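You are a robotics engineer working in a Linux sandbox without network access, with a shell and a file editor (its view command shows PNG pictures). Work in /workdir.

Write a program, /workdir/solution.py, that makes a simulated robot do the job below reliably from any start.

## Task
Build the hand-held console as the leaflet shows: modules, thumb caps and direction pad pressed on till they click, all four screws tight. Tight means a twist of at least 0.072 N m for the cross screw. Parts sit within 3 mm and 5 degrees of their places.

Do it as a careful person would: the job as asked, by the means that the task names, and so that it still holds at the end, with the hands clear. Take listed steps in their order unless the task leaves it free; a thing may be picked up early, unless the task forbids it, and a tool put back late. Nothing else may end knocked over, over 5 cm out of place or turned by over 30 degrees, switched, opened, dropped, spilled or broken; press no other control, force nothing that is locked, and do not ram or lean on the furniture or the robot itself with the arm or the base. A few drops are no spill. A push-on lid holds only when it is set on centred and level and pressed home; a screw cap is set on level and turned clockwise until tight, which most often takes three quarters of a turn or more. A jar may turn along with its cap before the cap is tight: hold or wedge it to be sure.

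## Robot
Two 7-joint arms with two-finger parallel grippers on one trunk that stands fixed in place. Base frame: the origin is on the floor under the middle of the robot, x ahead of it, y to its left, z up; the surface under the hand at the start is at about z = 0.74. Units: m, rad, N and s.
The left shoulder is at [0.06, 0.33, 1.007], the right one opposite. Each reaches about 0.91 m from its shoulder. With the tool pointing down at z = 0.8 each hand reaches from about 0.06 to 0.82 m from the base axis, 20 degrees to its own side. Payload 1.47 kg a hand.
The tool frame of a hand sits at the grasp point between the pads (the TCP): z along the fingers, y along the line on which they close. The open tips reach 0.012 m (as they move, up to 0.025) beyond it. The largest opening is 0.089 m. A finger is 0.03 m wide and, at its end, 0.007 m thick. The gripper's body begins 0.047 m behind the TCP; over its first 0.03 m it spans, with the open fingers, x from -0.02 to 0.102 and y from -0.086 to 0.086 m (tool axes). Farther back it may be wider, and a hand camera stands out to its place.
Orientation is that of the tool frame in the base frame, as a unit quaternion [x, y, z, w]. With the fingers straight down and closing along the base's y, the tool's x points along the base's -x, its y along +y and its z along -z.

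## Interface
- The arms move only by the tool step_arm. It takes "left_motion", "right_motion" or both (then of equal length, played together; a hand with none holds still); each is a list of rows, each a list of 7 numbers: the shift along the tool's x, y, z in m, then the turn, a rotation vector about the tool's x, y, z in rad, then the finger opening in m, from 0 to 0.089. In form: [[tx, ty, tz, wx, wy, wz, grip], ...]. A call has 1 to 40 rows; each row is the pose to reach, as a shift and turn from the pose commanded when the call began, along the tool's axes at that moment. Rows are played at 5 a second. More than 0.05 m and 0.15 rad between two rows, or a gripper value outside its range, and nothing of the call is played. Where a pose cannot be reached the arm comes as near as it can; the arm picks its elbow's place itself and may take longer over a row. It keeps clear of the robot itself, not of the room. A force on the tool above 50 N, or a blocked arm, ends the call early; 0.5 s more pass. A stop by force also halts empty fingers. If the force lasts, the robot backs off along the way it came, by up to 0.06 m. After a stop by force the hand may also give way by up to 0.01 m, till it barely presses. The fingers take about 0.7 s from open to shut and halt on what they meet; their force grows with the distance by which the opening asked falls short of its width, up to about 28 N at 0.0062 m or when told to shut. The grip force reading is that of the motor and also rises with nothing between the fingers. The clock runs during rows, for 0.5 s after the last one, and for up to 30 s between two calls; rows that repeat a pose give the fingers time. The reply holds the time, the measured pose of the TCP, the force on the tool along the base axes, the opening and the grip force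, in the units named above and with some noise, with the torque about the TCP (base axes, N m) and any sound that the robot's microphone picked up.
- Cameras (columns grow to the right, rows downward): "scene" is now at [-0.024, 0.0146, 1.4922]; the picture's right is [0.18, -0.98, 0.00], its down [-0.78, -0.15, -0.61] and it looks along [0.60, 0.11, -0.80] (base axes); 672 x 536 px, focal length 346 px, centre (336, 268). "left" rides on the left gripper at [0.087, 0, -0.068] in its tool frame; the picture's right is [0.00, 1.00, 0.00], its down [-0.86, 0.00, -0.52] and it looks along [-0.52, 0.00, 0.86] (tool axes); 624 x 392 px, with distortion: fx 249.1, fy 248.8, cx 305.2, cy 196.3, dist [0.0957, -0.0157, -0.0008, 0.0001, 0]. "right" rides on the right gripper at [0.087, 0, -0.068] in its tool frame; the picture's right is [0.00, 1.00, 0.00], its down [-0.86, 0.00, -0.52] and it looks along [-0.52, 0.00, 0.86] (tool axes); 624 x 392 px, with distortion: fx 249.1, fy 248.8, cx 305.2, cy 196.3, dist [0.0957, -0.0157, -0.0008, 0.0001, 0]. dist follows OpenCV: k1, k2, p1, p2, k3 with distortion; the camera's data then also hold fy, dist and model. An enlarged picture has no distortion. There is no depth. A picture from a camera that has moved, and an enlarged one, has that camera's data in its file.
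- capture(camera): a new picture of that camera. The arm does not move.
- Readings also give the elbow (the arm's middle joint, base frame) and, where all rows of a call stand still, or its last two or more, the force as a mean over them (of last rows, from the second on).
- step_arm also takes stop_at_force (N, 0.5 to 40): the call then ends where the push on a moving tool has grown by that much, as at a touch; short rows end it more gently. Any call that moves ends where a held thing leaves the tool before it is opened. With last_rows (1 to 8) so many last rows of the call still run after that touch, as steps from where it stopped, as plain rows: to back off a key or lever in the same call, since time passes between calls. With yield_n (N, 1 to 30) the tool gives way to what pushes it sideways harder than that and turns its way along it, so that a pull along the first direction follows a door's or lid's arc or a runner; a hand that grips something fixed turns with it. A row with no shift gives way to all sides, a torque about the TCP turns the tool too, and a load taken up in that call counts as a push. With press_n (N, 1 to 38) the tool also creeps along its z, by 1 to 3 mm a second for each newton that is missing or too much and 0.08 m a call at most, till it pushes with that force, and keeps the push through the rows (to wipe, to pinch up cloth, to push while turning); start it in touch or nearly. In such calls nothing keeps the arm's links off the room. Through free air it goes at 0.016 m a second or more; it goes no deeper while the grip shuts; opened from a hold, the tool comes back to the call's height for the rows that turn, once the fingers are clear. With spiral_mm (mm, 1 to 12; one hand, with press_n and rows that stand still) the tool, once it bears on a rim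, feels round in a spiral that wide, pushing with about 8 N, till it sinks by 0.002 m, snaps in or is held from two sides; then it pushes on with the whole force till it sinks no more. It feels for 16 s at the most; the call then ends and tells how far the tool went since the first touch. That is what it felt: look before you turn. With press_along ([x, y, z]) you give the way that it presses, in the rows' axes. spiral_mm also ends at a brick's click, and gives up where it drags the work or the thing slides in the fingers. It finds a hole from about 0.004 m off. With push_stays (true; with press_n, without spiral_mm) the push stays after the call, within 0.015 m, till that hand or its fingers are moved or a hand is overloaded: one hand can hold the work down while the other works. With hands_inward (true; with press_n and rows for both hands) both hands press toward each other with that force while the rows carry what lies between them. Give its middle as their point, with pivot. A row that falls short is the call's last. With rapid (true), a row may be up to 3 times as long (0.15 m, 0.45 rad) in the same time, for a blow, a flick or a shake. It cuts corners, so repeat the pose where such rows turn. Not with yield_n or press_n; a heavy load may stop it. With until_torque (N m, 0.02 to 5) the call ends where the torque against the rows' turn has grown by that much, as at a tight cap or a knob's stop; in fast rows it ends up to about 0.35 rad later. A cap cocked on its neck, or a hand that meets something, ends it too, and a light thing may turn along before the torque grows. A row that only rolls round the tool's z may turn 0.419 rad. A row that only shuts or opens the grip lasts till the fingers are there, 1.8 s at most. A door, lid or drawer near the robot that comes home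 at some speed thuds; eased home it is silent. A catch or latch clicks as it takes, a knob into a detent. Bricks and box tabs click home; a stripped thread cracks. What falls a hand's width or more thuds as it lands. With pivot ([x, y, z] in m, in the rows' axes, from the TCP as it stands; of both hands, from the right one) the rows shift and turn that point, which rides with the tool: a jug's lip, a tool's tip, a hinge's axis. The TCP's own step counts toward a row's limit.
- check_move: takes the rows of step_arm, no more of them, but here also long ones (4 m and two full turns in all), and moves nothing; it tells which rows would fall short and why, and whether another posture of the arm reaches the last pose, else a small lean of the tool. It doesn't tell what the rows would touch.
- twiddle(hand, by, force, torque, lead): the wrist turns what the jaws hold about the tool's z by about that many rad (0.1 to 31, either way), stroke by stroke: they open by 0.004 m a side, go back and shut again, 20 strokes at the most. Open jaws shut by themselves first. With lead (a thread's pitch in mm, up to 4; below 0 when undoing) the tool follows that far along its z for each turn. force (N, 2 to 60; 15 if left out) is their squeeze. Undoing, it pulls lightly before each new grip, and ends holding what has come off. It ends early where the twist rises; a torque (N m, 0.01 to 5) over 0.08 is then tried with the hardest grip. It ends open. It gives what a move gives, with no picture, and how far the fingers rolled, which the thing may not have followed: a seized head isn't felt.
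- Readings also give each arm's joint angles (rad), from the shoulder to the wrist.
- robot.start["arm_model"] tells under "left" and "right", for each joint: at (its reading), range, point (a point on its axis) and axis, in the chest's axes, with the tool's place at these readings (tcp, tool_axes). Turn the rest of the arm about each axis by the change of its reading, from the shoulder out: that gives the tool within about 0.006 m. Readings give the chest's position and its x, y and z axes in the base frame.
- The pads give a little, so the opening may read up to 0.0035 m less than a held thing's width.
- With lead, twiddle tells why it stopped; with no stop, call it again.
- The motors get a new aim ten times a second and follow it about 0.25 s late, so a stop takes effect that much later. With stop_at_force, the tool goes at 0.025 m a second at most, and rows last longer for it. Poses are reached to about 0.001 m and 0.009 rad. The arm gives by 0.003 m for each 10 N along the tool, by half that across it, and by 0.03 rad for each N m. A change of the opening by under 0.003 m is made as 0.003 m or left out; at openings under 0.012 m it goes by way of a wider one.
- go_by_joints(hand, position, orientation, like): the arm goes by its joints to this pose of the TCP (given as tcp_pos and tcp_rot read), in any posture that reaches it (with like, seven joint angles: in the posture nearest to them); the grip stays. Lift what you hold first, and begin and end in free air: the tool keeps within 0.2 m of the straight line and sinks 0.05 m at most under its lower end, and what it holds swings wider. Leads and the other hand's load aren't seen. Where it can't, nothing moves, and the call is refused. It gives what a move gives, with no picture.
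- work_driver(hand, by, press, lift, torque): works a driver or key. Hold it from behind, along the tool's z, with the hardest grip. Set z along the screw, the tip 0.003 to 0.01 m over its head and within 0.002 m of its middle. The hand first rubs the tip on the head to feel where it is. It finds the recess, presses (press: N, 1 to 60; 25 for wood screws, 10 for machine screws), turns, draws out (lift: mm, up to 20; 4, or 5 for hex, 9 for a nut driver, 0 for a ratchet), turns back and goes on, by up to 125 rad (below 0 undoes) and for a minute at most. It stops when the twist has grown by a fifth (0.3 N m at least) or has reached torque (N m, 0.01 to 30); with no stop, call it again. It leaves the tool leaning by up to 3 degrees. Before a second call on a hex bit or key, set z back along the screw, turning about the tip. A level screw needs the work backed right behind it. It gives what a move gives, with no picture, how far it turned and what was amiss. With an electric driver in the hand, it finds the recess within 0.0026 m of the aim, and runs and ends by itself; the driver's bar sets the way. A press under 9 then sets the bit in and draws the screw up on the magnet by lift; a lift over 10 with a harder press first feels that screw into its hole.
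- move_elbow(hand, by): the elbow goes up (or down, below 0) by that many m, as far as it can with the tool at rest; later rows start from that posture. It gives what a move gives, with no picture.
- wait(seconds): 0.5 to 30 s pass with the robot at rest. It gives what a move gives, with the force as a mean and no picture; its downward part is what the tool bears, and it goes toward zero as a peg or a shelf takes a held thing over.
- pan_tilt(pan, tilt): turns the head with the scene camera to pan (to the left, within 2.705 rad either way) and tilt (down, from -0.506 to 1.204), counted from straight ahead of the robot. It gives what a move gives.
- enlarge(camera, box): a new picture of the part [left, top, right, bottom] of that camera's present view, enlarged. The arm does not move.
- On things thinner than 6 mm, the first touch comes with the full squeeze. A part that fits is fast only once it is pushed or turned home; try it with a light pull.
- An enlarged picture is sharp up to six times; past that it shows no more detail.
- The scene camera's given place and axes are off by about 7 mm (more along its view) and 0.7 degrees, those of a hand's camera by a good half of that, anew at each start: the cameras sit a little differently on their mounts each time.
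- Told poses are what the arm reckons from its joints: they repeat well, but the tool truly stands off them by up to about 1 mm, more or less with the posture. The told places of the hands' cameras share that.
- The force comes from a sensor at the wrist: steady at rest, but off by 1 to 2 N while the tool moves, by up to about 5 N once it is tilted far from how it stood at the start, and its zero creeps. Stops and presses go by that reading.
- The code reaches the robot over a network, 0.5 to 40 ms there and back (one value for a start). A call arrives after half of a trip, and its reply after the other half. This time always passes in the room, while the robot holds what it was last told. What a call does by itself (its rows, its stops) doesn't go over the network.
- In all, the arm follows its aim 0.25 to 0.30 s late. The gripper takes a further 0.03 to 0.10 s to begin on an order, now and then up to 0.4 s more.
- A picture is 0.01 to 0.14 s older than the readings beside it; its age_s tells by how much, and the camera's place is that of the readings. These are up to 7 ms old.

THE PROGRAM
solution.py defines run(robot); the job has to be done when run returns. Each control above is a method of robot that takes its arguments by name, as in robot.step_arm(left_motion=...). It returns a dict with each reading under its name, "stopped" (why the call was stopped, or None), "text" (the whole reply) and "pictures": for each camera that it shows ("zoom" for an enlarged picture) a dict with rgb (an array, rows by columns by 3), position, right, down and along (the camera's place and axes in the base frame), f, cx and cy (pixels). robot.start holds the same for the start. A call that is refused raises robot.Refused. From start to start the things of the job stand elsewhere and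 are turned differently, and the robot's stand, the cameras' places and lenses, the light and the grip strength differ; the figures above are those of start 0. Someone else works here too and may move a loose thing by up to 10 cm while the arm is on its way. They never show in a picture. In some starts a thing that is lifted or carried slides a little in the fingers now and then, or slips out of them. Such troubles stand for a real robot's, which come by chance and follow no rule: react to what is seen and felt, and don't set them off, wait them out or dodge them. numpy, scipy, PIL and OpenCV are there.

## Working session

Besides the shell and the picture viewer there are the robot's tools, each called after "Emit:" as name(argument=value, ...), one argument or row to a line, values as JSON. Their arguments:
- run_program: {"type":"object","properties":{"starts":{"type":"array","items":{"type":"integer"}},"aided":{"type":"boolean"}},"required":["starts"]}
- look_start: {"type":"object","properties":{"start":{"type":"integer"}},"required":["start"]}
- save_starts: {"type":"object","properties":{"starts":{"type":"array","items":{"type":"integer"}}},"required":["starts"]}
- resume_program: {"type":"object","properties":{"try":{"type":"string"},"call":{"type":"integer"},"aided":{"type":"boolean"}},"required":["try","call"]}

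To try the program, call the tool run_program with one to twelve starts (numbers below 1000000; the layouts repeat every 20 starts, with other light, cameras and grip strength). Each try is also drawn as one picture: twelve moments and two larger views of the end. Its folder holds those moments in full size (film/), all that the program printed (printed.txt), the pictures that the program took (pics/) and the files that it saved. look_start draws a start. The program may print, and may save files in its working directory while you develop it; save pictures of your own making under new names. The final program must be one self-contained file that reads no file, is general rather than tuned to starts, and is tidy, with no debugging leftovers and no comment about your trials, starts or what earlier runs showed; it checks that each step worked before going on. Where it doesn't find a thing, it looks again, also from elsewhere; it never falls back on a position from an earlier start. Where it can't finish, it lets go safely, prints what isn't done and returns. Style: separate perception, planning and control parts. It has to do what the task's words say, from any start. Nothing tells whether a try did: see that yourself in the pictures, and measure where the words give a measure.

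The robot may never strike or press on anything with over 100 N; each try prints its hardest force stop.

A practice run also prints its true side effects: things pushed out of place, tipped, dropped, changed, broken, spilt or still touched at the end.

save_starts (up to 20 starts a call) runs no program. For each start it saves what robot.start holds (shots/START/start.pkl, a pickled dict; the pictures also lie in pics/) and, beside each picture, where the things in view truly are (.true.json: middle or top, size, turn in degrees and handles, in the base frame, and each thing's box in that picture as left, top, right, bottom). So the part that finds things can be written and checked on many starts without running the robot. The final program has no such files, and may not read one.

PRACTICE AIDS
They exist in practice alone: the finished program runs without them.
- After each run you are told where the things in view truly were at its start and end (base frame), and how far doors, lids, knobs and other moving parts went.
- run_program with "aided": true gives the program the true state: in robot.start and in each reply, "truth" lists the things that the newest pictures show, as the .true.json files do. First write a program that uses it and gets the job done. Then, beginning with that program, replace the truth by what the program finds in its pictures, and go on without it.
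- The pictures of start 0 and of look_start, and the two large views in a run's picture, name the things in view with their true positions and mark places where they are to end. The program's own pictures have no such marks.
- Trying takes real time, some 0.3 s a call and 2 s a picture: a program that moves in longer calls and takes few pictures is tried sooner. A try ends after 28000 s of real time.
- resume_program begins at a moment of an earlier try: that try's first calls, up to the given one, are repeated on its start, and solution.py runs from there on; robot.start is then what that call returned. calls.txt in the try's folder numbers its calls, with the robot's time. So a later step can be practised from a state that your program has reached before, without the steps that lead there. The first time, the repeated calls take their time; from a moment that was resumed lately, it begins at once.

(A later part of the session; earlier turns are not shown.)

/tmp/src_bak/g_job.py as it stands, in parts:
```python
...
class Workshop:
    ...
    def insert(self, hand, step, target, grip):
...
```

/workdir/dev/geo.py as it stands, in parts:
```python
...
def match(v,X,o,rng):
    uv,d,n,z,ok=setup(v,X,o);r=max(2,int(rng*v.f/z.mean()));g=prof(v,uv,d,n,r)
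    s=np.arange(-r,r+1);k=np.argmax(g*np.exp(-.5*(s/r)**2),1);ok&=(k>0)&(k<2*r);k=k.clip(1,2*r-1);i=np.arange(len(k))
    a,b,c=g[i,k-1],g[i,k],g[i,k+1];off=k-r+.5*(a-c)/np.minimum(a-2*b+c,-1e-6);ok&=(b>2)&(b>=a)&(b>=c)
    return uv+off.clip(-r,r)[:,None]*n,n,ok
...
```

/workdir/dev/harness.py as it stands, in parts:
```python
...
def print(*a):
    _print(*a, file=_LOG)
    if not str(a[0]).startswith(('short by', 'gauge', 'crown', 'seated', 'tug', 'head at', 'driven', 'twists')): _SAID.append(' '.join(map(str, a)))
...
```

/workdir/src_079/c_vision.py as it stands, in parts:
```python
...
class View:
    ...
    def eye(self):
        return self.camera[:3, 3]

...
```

```bash
cd /workdir && awk '/TASK 1 /{f=1} f' runs/080_start158/log.txt | cut -c1-260 | head -60; grep -n "mount" runs/080_start158/log.txt | cut -c1-220; grep -n "finger_reach\|^CAMERA\|def finger_points" -A3 src/b_models.py | head -60
```

```text
TASK 1 fit the speaker
> install speaker [121s]
> bring speaker [121s]
> fetch speaker [121s]
> find speaker [121s]
> find_on_bench speaker [121s]
> candidates speaker [121s]
> open_bench [121s]
> inspect speaker (502.8 71.3 740.0 yaw -0.0 tilt 0.2)  [121s]
  #140 t168 r1.1 go_b l [-0.42 -0.69  0.02  2.81  0.32  0.94 -0.67]  p [342.6 399.5 920.7] F [0.1 0.2 0.1] M [-40.  10. -10.] w88.8 g0  
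  #141 t169 r0.5 go_b l [ 0.27  0.1   0.14  2.41  0.64  0.45 -1.38]  p [484.6 122.6 837. ] F [0.5 0.4 0. ] M [-40.  50. -30.] w88.8 g0  
  #142 t170 r0.3 step l 2x[ 0.  0.  0.  0.  0.  0. 89.]  p [484.4 122.9 837. ] F [-0.1  0.2  0.2] M [-20. -30.   0.] w88.8 g0  
    recognise speaker [143, 144] (513.5 75.1 740.6 yaw -0.0 tilt 0.0) q1.00 s116 rating 1.00 moved 
    best_turn speaker [145] (513.5 75.1 740.6 yaw -0.0 tilt 0.0) q1.00 s60 rating 1.00 moved [ 0.01  0.02 -0.02 -0.05 -0.   -0.  ]
> to_seat way 0.08 left w28 gcost 0.00  to (381.6 -22.5 743.0 yaw -0.6 tilt 0.3)
> pick speaker way 0.08 left w28 gcost 0.00  to (381.6 -22.5 743.0 yaw -0.6 tilt 0.3) [125s]
  #146 t173 r0.7 go_b l [ 0.53  0.23 -0.01  2.22  0.    0.69 -0.02]  p [470.4  97.8 820. ] F [ 0.3  0.1 -0.2] M [-20.  40.   0.] w88.8 g0  
  #147 t174 r0.5 step l 2x[ 0.  0.  0.  0.  0.  0. 40.]  p [470.3  97.8 820. ] F [0.2 0.  0.1] M [-10.  20. -10.] w39.6 g0  
    track speaker [148] (513.3 74.6 740.3 yaw -30.0 tilt 0.0) q0.99 s63  moved [ 0.03 -0.53 -0.26  0.36  0.04  0.  ]
  #149 t175 r0.3 step l 1x[  0.01  -0.03 -12.07   0.     0.     0.    40.  ]  p [469.8  98.2 832.9] F [0.2 0.5 0. ] M [-70.  30. -10.] w39.6 g0  
  #150 t176 r0.3 step l 2x[51.06 -0.53  0.35 -2.53 -1.48 -3.54 40.  ]  p [515.1  72.6 831.8] F [0.  0.1 0.3] M [-30. -10.   0.] w39.6 g0  
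  #151 t179 r0.8 step l 5x[-0.06  0.02 44.97  0.34  2.03  0.87 40.  ] {'stop_at_force': 5} p [514.6  72.5 787. ] F [0.3 0.1 0.1] M [-10.  40. -10.] w39.6 g0  
    settle_fit speaker [148, 152] (513.3 74.7 740.1 yaw -30.0 tilt 0.2) q0.97 s123  moved [-0.03  0.08 -0.17  1.67 -2.99  0.  ]
    settle_fit speaker [152] (513.2 74.9 739.9 yaw -30.0 tilt 0.2) q0.97 s61  moved [-0.17  0.09 -0.19  0.41  0.48  0.  ]
  #153 t181 r0.8 step l 11x[ 0.07  0.05 15.93  1.75  5.35  0.62 40.  ] {'stop_at_force': 3.5} p [514.2  73.2 771.3] F [-0.1  0.2  0.2] M [-30. -10.   0.] w39.6 g0  
  #154 t184 r0.8 step l 5x[ 0.  0.  0.  0.  0.  0. 20.]  p [515.2  72.3 773.7] F [0.  0.3 4.4] M [-60.  30. -10.] w20.0 g0  
setback: the fingers did not close on the speaker
> take_stock [130s]
> clear_hands [130s]
  #155 t186 r0.7 step l 2x[ 0.  0.  0.  0.  0.  0. 28.]  p [515.   72.3 773.8] F [-0.4  0.3  0.2] M [-40. -50. -10.] w28.1 g0  
  #156 t187 r0.5 step l 5x[  0.   0. -12.   0.   0.   0.  28.]  p [514.4  72.5 783.5] F [0.1 0.5 0.3] M [-80.  10. -10.] w28.1 g0  
  #157 t189 r0.5 step l 4x[  0.14  -0.13 -50.05   0.     0.     0.    28.  ]  p [514.   72.9 833.3] F [-0.2  0.4  0.1] M [-50. -40. -10.] w28.1 g0  
> find_console [132s]
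  #158 t190 r0.5 go_b l [ 0.68 -0.07  0.18  2.45  0.04  0.39 -0.04]  p [376.8 -39.6 907.6] F [0.2 0.2 0.1] M [-20.  10. -20.] w28.1 g0  
  #159 t192 r0.5 step l 2x[ 0.  0.  0.  0.  0.  0. 89.]  p [376.6 -39.6 907.6] F [0.  0.1 0.1] M [-10. -20.   0.] w88.8 g0  
    track back shell [160, 161] (411.1 -79.1 740.2 yaw -90.6 tilt 0.2) q0.92 s497  moved [-1.31 -0.88  0.26  0.38  3.3   0.56]
> install speaker [134s]
> bring speaker [134s]
> fetch speaker [134s]
> find speaker [134s]
> inspect speaker (513.5 75.1 740.6 yaw -30.0 tilt 0.0)  [134s]
  #162 t194 r0.7 go_b l [ 0.4   0.12 -0.01  2.38  0.66  0.46 -1.4 ]  p [494.3 126.6 837.9] F [0.3 0.2 0. ] M [-10.  10. -20.] w88.8 g0  
  #163 t195 r0.6 step l 2x[ 0.  0.  0.  0.  0.  0. 89.]  p [494.2 126.3 837.8] F [0.3 0.1 0.1] M [-10.  10. -20.] w88.8 g0  
    recognise speaker [164, 165] (513.4 74.7 740.4 yaw 0.0 tilt 0.0) q1.00 s119 rating 1.00 moved 
    best_turn speaker [166] (513.4 74.7 740.3 yaw -0.0 tilt 0.0) q1.00 s60 rating 1.00 moved [ 0.    0.01 -0.05 -0.05  0.01 -0.  ]
> to_seat way 0.13 left w28 gcost 0.00  to (380.7 -21.2 743.4 yaw -0.6 tilt 0.2)
> pick speaker way 0.13 left w28 gcost 0.00  to (380.7 -21.2 743.4 yaw -0.6 tilt 0.2) [137s]
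  #167 t198 r1.0 go_b l [ 0.59  0.24 -0.02  2.19  0.02  0.7   0.55]  p [463.2  73.1 821.1] F [0.1 0.4 0. ] M [-60.  10.   0.] w88.8 g0  
  #168 t200 r0.4 step l 2x[ 0.  0.  0.  0.  0.  0. 40.]  p [463.2  73.1 821. ] F [0.  0.4 0.1] M [-60.   0.   0.] w39.6 g0  
    track speaker [169] (513.3 74.6 740.2 yaw 0.0 tilt 0.0) q1.00 s64  moved [-0.19 -0.14 -0.14  0.14  0.1   0.  ]
  #170 t201 r0.3 step l 1x[  0.     0.01 -11.36   0.     0.     0.    40.  ]  p [463.6  73.3 832.3] F [-0.1 -0.1 -0.4] M [ 10. -20.   0.] w39.6 g0  
  #171 t202 r0.3 step l 2x[51.34 -0.62 -0.02  1.5   0.37  0.47 40.  ]  p [514.8  74.2 832.4] F [0.3 0.1 0.3] M [-20.  30.   0.] w39.6 g0  
  #172 t204 r0.7 step l 5x[ 0.04  0.09 45.14  0.46  0.89 -0.02 40.  ] {'stop_at_force': 5} p [514.6  73.6 786.6] F [0.1 0.1 0.2] M [-10.  20.   0.] w39.6 g0  
    settle_fit speaker [169, 173] (513.1 74.5 739.8 yaw 0.0 tilt 0.2) q0.96 s122  moved [-0.12 -0.07 -0.4   2.3   1.05  0.  ]
    settle_fit speaker [173] (513.2 74.4 739.8 yaw -0.0 tilt 0.2) q0.95 s60  moved [ 0.08 -0.1   0.06  0.27 -1.85 -0.  ]
  #174 t207 r0.8 step l 11x[-0.16  0.07 16.41  1.89 -1.63  0.2  40.  ] {'stop_at_force': 3.5} p [514.7  73.2 770.7] F [0.  0.2 0.1] M [-40. -10.   0.] w39.6 g0  
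  #175 t209 r0.8 step l 5x[ 0.  0.  0.  0.  0.  0. 20.]  p [514.6  73.2 770.7] F [-0.1  0.2  0. ] M [-30. -20.   0.] w28.1 g28  
  #176 t210 r0.6 step l 4x[ 0.   -0.01 -6.    0.    0.    0.   20.  ] {'stop_at_force': 8} p [514.5  73.3 777. ] F [0.1 0.2 0.1] M [-30.  20. -10.] w28.1 g27  
> note_taken speaker (513.1 74.5 739.8 yaw 0.0 tilt 0.2) [143s]
  #177 t212 r0.8 step l 5x[  0.09  -0.11 -60.33   0.     0.     0.    20.  ]  p [515.1  73.2 837.5] F [-0.1  0.4  0. ] M [-60. -20. -10.] w28.1 g27  
29:    mount [0. 0. 0. 0. 0. 0.] (686.3 117.8 730.7 yaw -90.4 tilt 0.1) [0.]
35:    mount [-8.12 -3.42 -2.25 -0.72  1.31 -1.  ] (682.4 109.9 730.7 yaw -90.3 tilt 0.1) [0.28 0.27]
40:    mount [ -4.85  -1.81 -11.11  -0.69   1.14  -1.04] (679.2 113.1 739.1 yaw -90.3 tilt 0.1) [0.26 0.28 0.03]
46:    mount [ -4.68  -1.92 -12.15  -1.23   0.61   2.54] (678.9 113.2 740.2 yaw -90.5 tilt 0.2) [0.24 0.33 0.12 0.2 ]
51:    mount [ -4.61  -1.87 -12.31  -1.45   0.83   2.63] (678.8 113.3 740.2 yaw -90.5 tilt 0.2) [0.27 0.29 0.24 0.27 0.25]
57:    mount [ -4.57  -1.75 -12.45  -1.33   1.03   2.25] (678.7 113.4 740.4 yaw -90.4 tilt 0.2) [0.25 0.34 0.3  0.27 0.23 0.2 ]
62:    mount [ -4.57  -1.79 -12.45  -1.35   1.03   2.41] (678.7 113.4 740.4 yaw -90.4 tilt 0.2) [0.28 0.31 0.28 0.27 0.22 0.26 0.14]
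108:    mount [0. 0. 0. 0. 0. 0.] (407.4 -80.5 748.5 yaw -90.8 tilt 0.4) [0.]
113:    mount [ 0.12  4.8  -0.62  1.11 -0.71  0.14] (412.0 -80.6 748.5 yaw -90.8 tilt 0.3) [0.11 0.11]
119:    mount [ 0.27  6.24  7.69  0.9  -1.08 -2.1 ] (412.0 -80.5 740.1 yaw -90.6 tilt 0.3) [0.13 0.13 0.11]
124:    mount [ 0.19  6.3   7.7   1.19 -0.74 -1.77] (412.0 -80.5 740.1 yaw -90.7 tilt 0.3) [0.16 0.09 0.1  0.07]
130:    mount [ 0.2   6.29  7.86  1.65 -0.83 -1.83] (411.9 -80.4 740.0 yaw -90.7 tilt 0.3) [0.24 0.09 0.1  0.17 0.29]
135:    mount [ 0.19  6.25  7.84  1.59 -0.9  -1.82] (411.9 -80.4 739.9 yaw -90.7 tilt 0.3) [0.24 0.15 0.08 0.22 0.28 0.35]
140:    mount [ 0.22  6.23  7.86  1.5  -0.97 -2.07] (411.9 -80.4 739.9 yaw -90.6 tilt 0.3) [0.25 0.13 0.09 0.22 0.26 0.37 0.15]
254:def finger_reach(width):
255-    """How far the finger tips stand beyond the TCP at this opening."""
256-    return float(np.sqrt(0.055 ** 2 - (width / 2 - 0.009) ** 2) - 0.030)
257-
--
261:    half, tip = width / 2 / MM, finger_reach(width) / MM
262-    solids = [solid for side in (-1, 1) for solid in (
263-        box(0, side * (half + 3.5), 31, 8, tip - 38, tip + 0.5),
264-        box(0, side * (half + 10.5), 19, 8, tip - 48, tip - 8.5),
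```

```bash
cd /workdir && sed -n 1,120p runs/080_start149/log.txt | cut -c1-240 | sed -n 62,120p; grep -n "def camera_mount" -A40 src/*.py | cut -d- -f3- | cut -c1-140; grep -n "class View" -A40 src/c_vision.py
```

```text
> as_surveyed back shell (449.9 112.0 740.2 yaw -22.7 tilt 0.2) [49s]
> calibrate right (449.9 112.0 740.2 yaw -22.7 tilt 0.2) [50s]
  #55 t62 r0.9 go_b l [ 0.66  0.12 -0.07  2.12 -0.22  1.4   2.15]  p [387.1 173.6 893.1] F [0.5 0.2 0. ] M [-30.  60.  30.] w88.7 g0  
  #56 t64 r0.4 go_b l [ 0.07 -0.38 -0.    2.51 -0.14  1.35  1.5 ]  p [325.6 342.4 928.8] F [ 0.3  0.  -0.1] M [-20.  20.   0.] w88.7 g0  
  #57 t66 r0.6 go_b l [-0.65 -0.56 -0.01  2.53 -0.09  1.32  0.66]  p [262.7 511.  964.5] F [ 0.3  0.2 -0.3] M [-30.  50.   0.] w88.7 g0  
  #58 t68 r0.6 go_b l [-1.2  -0.34  0.01  2.28  0.    1.19  0.01]  p [ 200.9  678.6 1000.4] F [ 0.1  0.  -0.1] M [0. 0. 0.] w88.7 g0  
  #59 t70 r0.4 step l 2x[ 0.  0.  0.  0.  0.  0. 89.]  p [ 200.8  678.6 1000.3] F [ 0.2  0.  -0.2] M [-10.  20.   0.] w88.7 g0  
  #60 t71 r0.4 step r 2x[ 0.  0.  0.  0.  0.  0. 89.]  p [ 200.3 -679.9  999.9] F [-0.1 -0.3 -0.3] M [ 40. -20.   0.] w88.7 g0  
  #61 t72 r0.5 go_b r [-0.64 -0.68 -0.02  2.63  0.05  1.25 -0.56]  p [ 276.9 -482.2  961.4] F [ 0.9 -0.3  0.3] M [ 40. 100.   0.] w88.7 g0  
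  #62 t74 r0.5 go_b r [ 0.06 -0.47 -0.01  2.6   0.16  1.11 -0.98]  p [ 353.3 -283.5  922.3] F [0.3 0.2 0.3] M [-40.  40.  30.] w88.7 g0  
  #63 t75 r0.5 go_b r [ 0.45  0.14  0.03  2.1   0.24  1.08 -1.69]  p [429.7 -86.1 883.2] F [ 0.8  0.2 -0.2] M [-40. 130.  30.] w88.7 g0  
  #64 t77 r1.1 go_b r [ 0.7   0.98 -0.02  0.89  0.25  1.56 -2.5 ]  p [506.2 111.8 845.1] F [ 0.9  0.5 -0.3] M [-90. 150.  30.] w88.7 g0  
  #65 t78 r0.3 step r 2x[ 0.  0.  0.  0.  0.  0. 89.]  p [506.2 111.7 844.9] F [ 1.   0.4 -0.2] M [-80. 160.  30.] w88.7 g0  
    track back shell [66, 67] (452.5 108.2 723.7 yaw -22.6 tilt 0.3) q0.90 s354  moved [  3.91  -2.47 -16.48  -2.04  -2.49   1.27]
    fit back shell [66, 67] (452.5 108.2 723.6 yaw -22.6 tilt 0.3) q0.90 s355  moved [-0.    0.   -0.03 -0.26 -0.09 -0.03]
    mount [0. 0. 0. 0. 0. 0.] (452.5 108.2 723.6 yaw -22.6 tilt 0.3) [0.]
  #68 t80 r0.7 go_b r [ 0.42  0.7   0.01  1.44  0.68  1.36 -2.2 ]  p [520.1  39.4 864.1] F [1.4 0.4 1.3] M [-160.   80.  140.] w88.7 g0  
  #69 t82 r0.4 step r 2x[ 0.  0.  0.  0.  0.  0. 89.]  p [521.1  38.8 864. ] F [1.5 0.5 1.2] M [-160.  100.  140.] w88.7 g0  
    track back shell [70, 71, 72] (446.4 112.1 724.0 yaw -22.6 tilt 0.1) q0.86 s474  moved [-7.13  1.27  0.38  2.23  2.18  0.18]
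    fit back shell [70, 71, 72] (446.4 112.1 724.0 yaw -22.6 tilt 0.2) q0.86 s474  moved [-0.   -0.    0.02 -0.14 -0.14 -0.01]
    mount [ 7.92  1.28 -1.89 -1.79  2.01  0.65] (453.8 116.6 725.6 yaw -22.6 tilt 0.1) [0.11 0.12]
  #73 t84 r0.9 go_b r [ 0.49  0.17  0.07  2.29  1.22  0.63 -2.03]  p [449.7   8.2 863.4] F [0.8 0.1 1.6] M [-170.   90.   70.] w88.7 g0  
  #74 t85 r0.3 step r 2x[ 0.  0.  0.  0.  0.  0. 89.]  p [450.    8.4 863.4] F [ 0.7 -0.1  1.5] M [-150.   80.   70.] w88.7 g0  
    track back shell [75, 76] (457.3 113.8 725.9 yaw -22.6 tilt 0.3) q0.88 s608  moved [ 4.26 -1.27  0.24 -3.91  0.92  0.38]
    fit back shell [75, 76] (457.2 113.8 725.9 yaw -22.6 tilt 0.3) q0.88 s606  moved [-0.01 -0.01  0.02 -0.34 -0.21 -0.04]
    mount [  2.79   2.1  -14.4    0.81   1.45   2.16] (452.0 111.3 738.1 yaw -22.7 tilt 0.2) [0.08 0.28 0.16]
  #77 t88 r1.0 go_b r [ 0.74  0.5   0.03  1.64 -0.01  1.   -0.79]  p [486.3  84.  873.5] F [ 0.2 -0.3  0. ] M [40. 20.  0.] w88.7 g0  
  #78 t90 r0.5 step r 2x[ 0.  0.  0.  0.  0.  0. 89.]  p [485.9  83.9 873.6] F [ 0.2 -0.4 -0.1] M [ 50.  20. -10.] w88.7 g0  
    track back shell [79] (452.1 110.8 738.6 yaw -22.7 tilt 0.1) q0.93 s318  moved [ 0.3  -0.4   0.51  1.82  0.63 -0.05]
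    fit back shell [79] (452.1 110.8 738.6 yaw -22.7 tilt 0.1) q0.92 s318  moved [0.   0.   0.01 0.22 0.01 0.  ]
    mount [  2.51   1.94 -15.06   0.42   1.91   2.7 ] (451.9 111.2 738.9 yaw -22.7 tilt 0.1) [0.06 0.34 0.11 0.3 ]
  #80 t92 r0.7 go_b r [ 0.76  0.17  0.06  2.27  0.18  0.34 -0.55]  p [430.5  64.6 871.5] F [-0.5 -0.2  0.5] M [ 10. -60. -10.] w88.7 g0  
  #81 t94 r0.5 go_b r [ 0.97  0.1   0.02  2.69  0.38 -0.38 -0.2 ]  p [376.4  42.3 862.9] F [-0.8 -1.   1.3] M [ 10. -10.  10.] w88.7 g0  
  #82 t94 r0.4 step r 2x[ 0.  0.  0.  0.  0.  0. 89.]  p [376.4  42.4 862.7] F [-0.8 -0.8  1.4] M [-10.   0.   0.] w88.7 g0  
    track back shell [83, 84] (451.7 111.4 739.0 yaw -22.7 tilt 0.2) q0.89 s603  moved [-0.23  0.08  0.1   0.49  1.91  0.88]
    fit back shell [83, 84] (451.7 111.4 739.0 yaw -22.7 tilt 0.2) q0.88 s602  moved [ 0.   -0.    0.    0.03  0.08  0.04]
    mount [  2.52   2.06 -15.1    1.17   2.31   1.89] (451.9 111.3 738.9 yaw -22.7 tilt 0.1) [0.12 0.34 0.14 0.28 0.15]
  #85 t98 r0.9 go_b r [0.9  0.13 0.01 2.41 0.17 0.16 0.27]  p [383.7  76.5 860.8] F [-0.5 -0.2  0.7] M [-10. -50. -20.] w88.7 g0  
  #86 t100 r0.7 go_b r [ 1.    0.31  0.01  2.06 -0.55  0.64  1.43]  p [392.4 111.5 851.7] F [-1.1 -0.4 -0.1] M [  80. -160.   30.] w88.7 g0  
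  #87 t101 r0.5 step r 2x[ 0.  0.  0.  0.  0.  0. 89.]  p [392.2 111.1 851.6] F [-0.9 -0.5  0.2] M [  80. -130.   20.] w88.7 g0  
    track back shell [88, 89] (451.8 111.4 739.1 yaw -22.7 tilt 0.1) q0.89 s310  moved [-0.14  0.04  0.11 -0.39 -1.88  0.17]
    fit back shell [88, 89] (451.8 111.4 739.1 yaw -22.7 tilt 0.1) q0.89 s310  moved [-0.    0.    0.   -0.02 -0.08  0.  ]
    mount [  2.56   1.86 -15.12   0.52   2.25   1.43] (451.9 111.3 739.0 yaw -22.7 tilt 0.1) [0.17 0.36 0.16 0.25 0.1  0.11]
  #90 t104 r1.0 go_b r [ 1.    1.08 -0.05  0.7  -0.16  1.67  2.56]  p [451.2 168.  852.5] F [-0.1 -0.2 -0.7] M [-30. -30.  10.] w88.7 g0  
  #91 t105 r0.3 step r 2x[ 0.  0.  0.  0.  0.  0. 89.]  p [450.9 168.1 852. ] F [-0.2  0.  -0.9] M [-50. -30.  10.] w88.7 g0  
    track back shell [92, 93] (451.8 111.5 739.0 yaw -22.7 tilt 0.2) q0.91 s619  moved [-0.13  0.12  0.06 -0.7  -1.89  0.25]
    fit back shell [92, 93] (451.8 111.5 739.0 yaw -22.7 tilt 0.2) q0.91 s619  moved [-0.   -0.   -0.   -0.2  -0.04 -0.02]
    mount [  2.45   1.74 -15.13   0.13   2.62   1.63] (451.8 111.4 739.0 yaw -22.7 tilt 0.1) [0.22 0.36 0.16 0.22 0.09 0.08 0.11]
> look_over_bench [80s]
  #94 t109 r1.1 go_b r [ 0.78  0.16 -0.04  2.03 -0.07  1.21  2.24]  p [387.9 -46.3 896. ] F [ 0.2  0.5 -0.8] M [-110.   30.   10.] w88.7 g0  
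  #95 t111 r0.5 go_b r [ 0.26 -0.5   0.02  2.58 -0.01  1.23  1.66]  p [ 324.3 -258.5  932.9] F [ 0.9  0.1 -0.7] M [-30. 150. -10.] w88.7 g0  
  #96 t113 r0.6 go_b r [-0.57 -0.73 -0.01  2.63 -0.03  1.33  0.72]  p [ 261.5 -470.   969.6] F [ 0.3 -0.7  0. ] M [90. 40.  0.] w88.7 g0  
  #97 t115 r0.8 go_b r [-1.19 -0.33  0.    2.26  0.    1.22  0.01]  p [ 199.3 -681.5 1007.2] F [ 0.  -0.7 -0.4] M [100.   0.   0.] w88.7 g0  
  #98 t117 r0.4 step r 2x[ 0.  0.  0.  0.  0.  0. 89.]  p [ 199.2 -681.5 1007.1] F [-0.2 -0.4 -0.4] M [ 50. -30.  10.] w88.7 g0  
> glance  [83s]
  #99 t118 r0.2 pan_ r [-1.19 -0.33  0.    2.26  0.    1.22  0.01] {'pan': 0.1, 'tilt': 0.88} p [ 199.3 -681.5 1007.2] F [-0.2 -0.5 -0.4] M [ 80. -30.   0.] w88.7 g0  
    head [-0.75 -3.25  0.39  5.95 -1.32  0.53] 1
CHECKPOINT 0 call 108
TASK 1 fit the speaker
src/c_vision.py:297:def camera_mount(sightings):
    """How a hand's camera truly sits against its told place, from fits of one still part seen from many sides.

    A sighting is the told camera frame, the mount assumed so far and the fit. Returns the mount, the part's
    pose and how far each sighting is left from it.
    """
    told = [sighting[0] for sighting in sightings]
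    seen = [inverse(camera @ mount) @ result.pose for camera, mount, result in sightings]
    posture = np.diag([0.3 * MM] * 3 + [0.0015] * 3) ** 2
    weights = [np.linalg.cholesky(np.linalg.inv(result.covariance + posture)).T for _, _, result in sightings]
    start = sightings[0][2].pose

    def gaps(unknown):
        part = start @ twist(unknown[6:])
        return [untwist(inverse(camera @ twist(unknown[:6]) @ local) @ part) for camera, local in zip(told, seen)]

    def misses(unknown):
        scaled = [weight @ gap for weight, gap in zip(weights, gaps(unknown))]
        return np.concatenate([*scaled, unknown[:6] / ([0.005] * 3 + [0.008] * 3)])

    unknown = least_squares(misses, np.zeros(12), x_scale=0.001, loss="soft_l1").x
    return twist(unknown[:6]), start @ twist(unknown[6:]), [np.linalg.norm(gap[:3]) for gap in gaps(unknown)]


def head_mount(landmarks):
    """How the head camera truly sits. A landmark is its told frame, a point in its axes and that point's place."""
    def misses(unknown):
        gaps = [np.cross(unit(seen), apply(inverse(told @ twist(unknown)), place)) / 0.002
                for told, seen, place in landmarks]
        return np.concatenate([*(gap / (1 + gap @ gap / 4) ** 0.25 for gap in gaps),
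                               unknown / ([0.007] * 3 + [0.01] * 3)])
    return twist(least_squares(misses, np.zeros(6), x_scale=0.001).x)
14:class View:
15-    """One picture without distortion, with the place of its camera."""
16-
17-    def __init__(self, picture, mount=None, covers=()):
18-        axes = Rotation.from_matrix(np.c_[picture["right"], picture["down"], picture["along"]]).as_matrix()
19-        self.told = frame(axes, picture["position"])
20-        self.mount = np.eye(4) if mount is None else mount
21-        self.focal = float(picture["f"])
22-        self.centre = np.array([picture["cx"], picture["cy"]]) - 0.5
23-        self.rgb = np.asarray(picture["rgb"])
24-        gain = 120.0 / np.clip(np.percentile(self.rgb, 70), 60, 200)
25-        self.image = cv2.GaussianBlur(np.sqrt(self.rgb.astype(np.float32) * np.float32(255 * gain)), (0, 0), 0.9)
26-        self.covers = list(covers)
27-        change = np.linalg.norm(self.image[:, 2:] - self.image[:, :-2], axis=2) / 2
28-        self.grain = float(np.percentile(change, 30))
29-
30-    @property
31-    def camera(self):
32-        return self.told @ self.mount
33-
34-    @property
35-    def eye(self):
36-        return self.camera[:3, 3]
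37-
38-    def project(self, points):
39-        local = apply(inverse(self.camera), points)
40-        depth = np.maximum(local[..., 2], 1e-3)
41-        return local[..., :2] / depth[..., None] * self.focal + self.centre, depth
42-
43-    def inside(self, pixels, margin=4):
44-        rows, columns = self.image.shape[:2]
45-        return np.all((pixels >= margin) & (pixels <= [columns - 1 - margin, rows - 1 - margin]), axis=-1)
46-
47-    def sample(self, pixels, image=None):
48-        pixels = np.asarray(pixels, np.float32)
49-        grid = pixels.reshape(pixels.shape[0], -1, 2)
50-        values = cv2.remap(self.image if image is None else image, grid, None, cv2.INTER_LINEAR,
51-                           borderMode=cv2.BORDER_REPLICATE)
52-        return values.reshape(pixels.shape[:-1] + (-1,))
53-
54-    def masked(self, pixels):
```

```bash
cd /workdir; grep -n "^CAMERA" -B2 -A6 src/*.py; grep -n "SPEAKER" src/*.py
```

```text
src/e_planning.py-4-
src/e_planning.py-5-DOWN = np.diag([1.0, -1.0, -1.0, 1.0])
src/e_planning.py:6:CAMERA_LEAN = np.arctan2(0.5175, 0.8557)
src/e_planning.py:7:CAMERA = shift(0.087, 0, -0.068) @ turn_y(-CAMERA_LEAN) @ turn_z(np.pi / 2)
src/e_planning.py-8-WIDE_OPEN, RELEASE = 0.089, 6.5 * MM
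src/e_planning.py-9-SHOULDER_RADIUS, POST_RADII = 0.165, (0.19, 0.225, 0.225)
src/e_planning.py-10-BENCH = 0.74
src/e_planning.py-11-ABOVE_ALL = BENCH + 0.066
src/e_planning.py-12-OVER_PARTS, OVER_BARE = 0.031, 0.012
src/e_planning.py-13-BODY = np.array([(x, y, z) for x in (-0.025, 0.105) for y in (-0.086, 0, 0.086) for z in (-0.047, -0.08)]
src/b_models.py:194:SPEAKER = Turned(
src/d_survey.py:8:STEEL_BACKED = (SPEAKER, BATTERY, SCREW)
src/e_planning.py:364:    *(Step(SPEAKER, (x, -31, 3), BACK, [Grip(0, 0, 3.8, 0, 28)], 4) for x in (-57.5, 57.5)),
src/e_planning.py:379:    SPEAKER: [Grip(0, 0, 1.5, 0, 28, edge=-9 * np.sign(lean), lean=lean) for lean in LEANS],
```

```bash
cd /workdir && ls runs/080_start149 runs/080_start149/pics | head -30; cat runs/080_start149/pics/$(ls runs/080_start149/pics | grep json | head -1); ls shots | tr '\n' ' '; cat > /tmp/b.py <<'EOF'
import pickle,glob,numpy as np
from scipy.spatial.transform import Rotation
np.set_printoptions(precision=1,suppress=True,linewidth=200)
for f in sorted(glob.glob('shots/*/start.pkl'),key=lambda s:int(s.split('/')[1])):
    s=pickle.load(open(f,'rb')); out=[]
    for side in ('left','right'):
        p=s['pictures'][side]; R=Rotation.from_quat(s[side+'_tcp_rot']).as_matrix()
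        out.append(R.T@(np.array(p['position'])-s[side+'_tcp_pos'])*1e3-[87,0,-68]); out.append(R.T@np.array(p['along'])*1e3)
    print(f,*out)
EOF
python3 /tmp/b.py
```

```text
runs/080_start149:
calls.txt
ck_0.pkl
film
film.png
fits.pkl
log.txt
pics
printed.txt
solution.py

runs/080_start149/pics:
000_left.json
000_left.png
000_right.json
000_right.png
000_scene.json
000_scene.png
010_scene.json
010_scene.png
011_zoom.json
011_zoom.png
012_zoom.json
012_zoom.png
013_zoom.json
013_zoom.png
014_zoom.json
014_zoom.png
015_zoom.json
015_zoom.png
{"position": [0.3463, 0.1622, 1.1209], "right": [0.0002, 1.0, -0.0011], "down": [0.8571, 0.0003, 0.5152], "along": [0.5152, -0.001, -0.8571], "f": 249.1, "cx": 305.2, "cy": 196.3, "fy": 248.8, "dist": [0.0957, -0.0157, -0.0008, 0.0001, 0], "model": "radial", "age_s": 0.033}0 1 10 11 12 13 14 15 16 17 18 19 2 3 4 5 6 7 8 9 shots/0/start.pkl [-1.1 -0.3  0. ] [-517.5   -0.5  855.7] [-0.  -0.9  1. ] [-516.6    0.9  856.2]
shots/1/start.pkl [-0.2 -0.6 -0.2] [-515.5    0.1  857. ] [-0.   0.6  0.8] [-514.6    0.2  857.4]
shots/2/start.pkl [1.  0.1 0.4] [-517.1   -0.6  855.9] [-0.4  1.   1.4] [-517.4   -0.1  855.8]
shots/3/start.pkl [-0.2 -1.4 -0.2] [-517.7   -1.1  855.6] [0.7 0.3 1.3] [-518.5   -2.1  855.1]
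shots/4/start.pkl [-1.3  0.4 -0.2] [-517.    -0.6  856. ] [-0.7 -0.8  0.8] [-517.2   -0.3  855.9]
shots/5/start.pkl [ 0.4  0.9 -0.3] [-515.3    0.   857.1] [-1.2  0.8  0.8] [-516.1   -2.   856.5]
shots/6/start.pkl [0.3 0.6 0.3] [-517.4   -0.5  855.7] [-0.8  0.5  0.7] [-518.3   -0.4  855.3]
shots/7/start.pkl [-1.4  0.9  0.3] [-516.9   -0.3  856.1] [-1.2 -1.1  1.1] [-516.7    0.7  856.2]
shots/8/start.pkl [-0.3  0.9 -0.1] [-517.7    0.5  855.5] [-1.4 -0.2  0.9] [-517.3    0.3  855.8]
shots/9/start.pkl [ 0.9 -0.2 -0.1] [-517.3    1.   855.8] [-0.4  1.   1.1] [-517.4    0.   855.8]
shots/10/start.pkl [-0.4 -0.9  0. ] [-516.8   -0.7  856.1] [0.5 0.1 1.2] [-517.5   -0.8  855.7]
shots/11/start.pkl [-0.5  1.   0. ] [-517.4    0.8  855.8] [-1.  -0.2  0.8] [-516.9    1.9  856.1]
shots/12/start.pkl [-1.   0.7  0.3] [-517.4    0.4  855.8] [-0.6 -0.4  0.9] [-516.1   -0.6  856.5]
shots/13/start.pkl [-1.6 -0.8 -0.1] [-517.9    0.4  855.4] [ 0.  -0.9  1.1] [-518.5    0.4  855.1]
shots/14/start.pkl [-0.5  1.2  0.1] [-517.1   -2.   855.9] [-1.4 -0.   1.4] [-517.6   -1.6  855.6]
shots/15/start.pkl [0.8 0.4 0.2] [-516.6   -0.2  856.2] [-0.5  0.8  1.1] [-517.4   -0.2  855.7]
shots/16/start.pkl [0.6 0.8 0.2] [-518.1    0.9  855.4] [-0.7  0.7  0.8] [-517.6    1.3  855.6]
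shots/17/start.pkl [ 0.3 -1.   0.2] [-518.2    0.9  855.2] [0.2 0.5 1. ] [-517.1    1.   856. ]
shots/18/start.pkl [0.1 1.1 0.1] [-517.     1.2  856. ] [-1.1  0.6  0.8] [-515.8    0.7  856.7]
shots/19/start.pkl [ 0.4  0.9 -0.1] [-516.7    0.1  856.2] [-1.1  0.5  0.9] [-516.8   -1.   856.2]
```

```bash
cd /workdir && cat > /tmp/b2.py <<'EOF'
import json,re,sys,glob,numpy as np
np.set_printoptions(precision=1,suppress=True,linewidth=200)
import pickle
sys.path.insert(0,'.')
from scipy.spatial.transform import Rotation
def bias(run):
    log=open(run+'/log.txt').read().split('\n')
    pos={}
    for l in log:
        m=re.match(r'\s+#(\d+) t\d+ r\S+ (\w+) (\w) .* p \[([^\]]*)\]',l)
        if m: pos[int(m[1])]=(m[3],np.array(m[4].split(),float))
    fits=pickle.load(open(run+'/fits.pkl','rb'))
    seen=set()
    L=np.arctan2(0.5175,0.8557)
    C=np.eye(4); C[:3,:3]=(Rotation.from_euler('y',-L)*Rotation.from_euler('z',np.pi/2)).as_matrix(); C[:3,3]=[.087,0,-.068]
    out=[]
    for f in fits:
        n,p,_,_=f[4][-1]
        if n in seen: continue
        seen.add(n)
        k=max(k for k in pos if k<n); side,r=pos[k]
        T=np.eye(4); T[:3,:3]=Rotation.from_matrix(np.c_[p['right'],p['down'],p['along']]).as_matrix(); T[:3,3]=p['position']
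        tool=T@np.linalg.inv(C)
        out.append((n,side,r,tool[:3,3]*1e3-r,tool[:3,:3].T@(tool[:3,3]*1e3-r)))
    return out
if __name__=='__main__':
    for o in bias(sys.argv[1])[:int(sys.argv[2])]: print(*o)
EOF
python3 /tmp/b2.py runs/080_start149 30; echo;  python3 /tmp/b2.py runs/080_start158 30
```

```text
21 l [418.5 158.4 981.3] [-0.9  1.   0. ] [-1.2  0.5 -0.5]
23 l [418.5 158.4 981.3] [-0.9  1.   0. ] [-1.2  0.5 -0.5]
28 l [504.2 107.4 845.6] [-0.8  0.8 -0.3] [0.6 0.8 0.5]
32 l [520.5 180.3 858. ] [-0.5  1.  -0.2] [-0.4  1.1 -0.1]
36 l [447.5 209.6 857.6] [-1.   1.  -0.4] [-1.   1.  -0.3]
41 l [485.4 102.3 868.6] [-1.   1.5 -0.1] [-1.5  1.   0.1]
45 l [391.7 107.3 845.3] [-1.1  0.7 -0.1] [-1.  -0.7 -0.3]
49 l [485.2  82.  868. ] [-1.1  0.3 -0.2] [ 0.3 -1.1  0.2]
54 l [448.7   5.8 857.8] [-0.9  0.9 -0.2] [ 0.5 -0.9  0.7]
67 r [506.2 111.7 844.9] [ 1.7  0.7 -6.7] [-4.   0.7  5.6]
72 r [521.1  38.8 864. ] [-0.1  1.1 -6.9] [-3.9  0.7  5.7]
76 r [450.    8.4 863.4] [ 0.7  1.4 -6.5] [-3.3  0.7  5.8]
79 r [485.9  83.9 873.6] [ 0.8 -2.6 -5.6] [-2.7  0.9  5.6]
84 r [376.4  42.4 862.7] [ 1.2  1.  -6.7] [-3.3  0.1  6.1]
89 r [392.2 111.1 851.6] [-0.5  0.3 -6.6] [-2.9 -0.3  5.9]
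93 r [450.9 168.1 852. ] [ 0.5  1.8 -6.9] [-4.2 -0.6  5.8]
113 r [ 423.4 -383.3  841.3] [ 0.2 -0.8 -6.3] [-3.   0.2  5.5]
114 r [ 423.4 -383.3  841.3] [ 0.2 -0.8 -6.3] [-3.   0.2  5.5]
116 r [ 426.5 -377.4  824.5] [ 0.6 -2.5 -5.4] [-2.5  0.6  5.4]
120 r [ 425.4 -324.4  789. ] [ 0.6 -2.8 -5.6] [-2.7  0.6  5.6]
130 r [413.7  72.7 909.8] [-0.1 -0.3 -6.5] [-2.7  0.1  5.9]
135 r [ 422.9 -383.8  841.4] [ 0.  -0.6 -6.6] [-3.   0.1  5.9]
136 r [ 422.9 -383.8  841.4] [ 0.  -0.6 -6.6] [-3.   0.1  5.9]
139 r [ 401.8 -370.1  824.7] [-1.  -2.2 -5.8] [-2.4  0.2  5.8]
143 r [ 428.3 -325.4  789.3] [-1.3 -2.1 -5.7] [-2.4 -0.   5.7]
152 r [415.9  72.2 909.9] [-0.4 -0.5 -6.6] [-3.  -0.   5.9]
157 r [ 423.4 -383.4  841.6] [ 0.6 -0.5 -6.8] [-2.9  0.6  6.1]
158 r [ 423.4 -383.4  841.6] [ 0.6 -0.5 -6.8] [-2.9  0.6  6.1]
161 r [ 400.7 -283.3  824.8] [-1.   3.5 -5.7] [-3.5 -0.9  5.7]
165 r [ 427.8 -330.7  789.1] [-1.2  3.5 -6.1] [-3.6 -0.7  6.1]

21 l [634.3 120.  981.1] [-0.1  1.3 -2.9] [-1.6 -1.2  2.5]
23 l [634.3 120.  981.1] [-0.   1.3 -2.9] [-1.5 -1.2  2.5]
28 l [685.1  69.5 858.5] [ 2.2  1.4 -2. ] [-2.2  1.4  2. ]
34 l [672.  212.1 847.2] [ 0.4  0.9 -2.7] [-2.5 -0.4  1.4]
38 l [601.8 182.6 847.3] [ 0.5  0.8 -2.6] [-1.9 -0.9  1.8]
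43 l [674.1  81.1 858.5] [ 0.4  2.7 -2.1] [-2.7 -0.4  2.1]
47 l [617.9 108.4 835. ] [-0.2  1.2 -3. ] [-1.3 -1.2  2.7]
52 l [602.6  37.9 848.1] [ 0.4  1.4 -2.9] [-0.9 -0.7  3. ]
57 l [674.5  53.1 835.7] [ 0.4  0.3 -2.7] [-0.7  0.4  2.6]
61 l [625.3 162.9 839.6] [ 0.   2.8 -2.1] [-2.8 -0.   2.1]
65 l [625.1 110.3 819.2] [ 0.4  2.7 -2.3] [-2.7 -0.3  2.3]
73 l [356.3 -81.8 837.4] [ 0.4  2.8 -1.9] [-2.8 -0.3  1.9]
84 l [374.1 -39.8 954.7] [-0.2  1.6 -2.6] [-2.2 -0.8  1.9]
86 l [374.1 -39.8 954.7] [-0.3  1.6 -2.5] [-2.2 -0.8  1.8]
98 r [513.4 -78.7 857.1] [-0.5  0.  -0.6] [-0.   0.   0.7]
103 r [ 411.9 -181.7  858.2] [ 0.7  1.2 -0.9] [0.3 0.7 1.5]
108 r [ 417.4 -128.   868.8] [ 0.2  0.7 -1.8] [0.4 0.6 1.8]
112 r [354.8 -79.6 847.6] [ 1.9 -0.1 -1.5] [1.2 0.1 2. ]
117 r [336.6  -6.5 858.7] [ 1.7 -0.8 -0.7] [ 0.8 -0.6  1.7]
122 r [409.6  24.3 858.2] [ 0.7 -1.2 -0.9] [ 0.3 -0.7  1.4]
126 r [ 417.4 -110.1  868.6] [ 0.1 -0.6 -1.3] [ 0.3 -0.4  1.3]
144 l [484.4 122.9 837. ] [ 0.1  1.9 -2.2] [-2.4 -0.7  1.5]
145 l [484.4 122.9 837. ] [ 0.1  1.9 -2.2] [-2.4 -0.7  1.5]
148 l [470.3  97.8 820. ] [-1.3  1.7 -2.3] [-2.  -0.9  2.3]
152 l [514.6  72.5 787. ] [-1.3  2.  -2.4] [-2.1 -1.1  2.4]
161 l [376.6 -39.6 907.6] [-0.4  1.7 -2.6] [-2.3 -0.8  1.9]
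165 l [494.2 126.3 837.8] [ 0.   1.8 -2.8] [-2.6 -0.6  2. ]
166 l [494.2 126.3 837.8] [ 0.   1.8 -2.8] [-2.6 -0.6  2. ]
169 l [463.2  73.1 821. ] [-1.5  0.8 -2.5] [-1.5 -0.8  2.5]
173 l [514.6  73.6 786.6] [-1.3  0.8 -2.3] [-1.3 -0.8  2.2]
```

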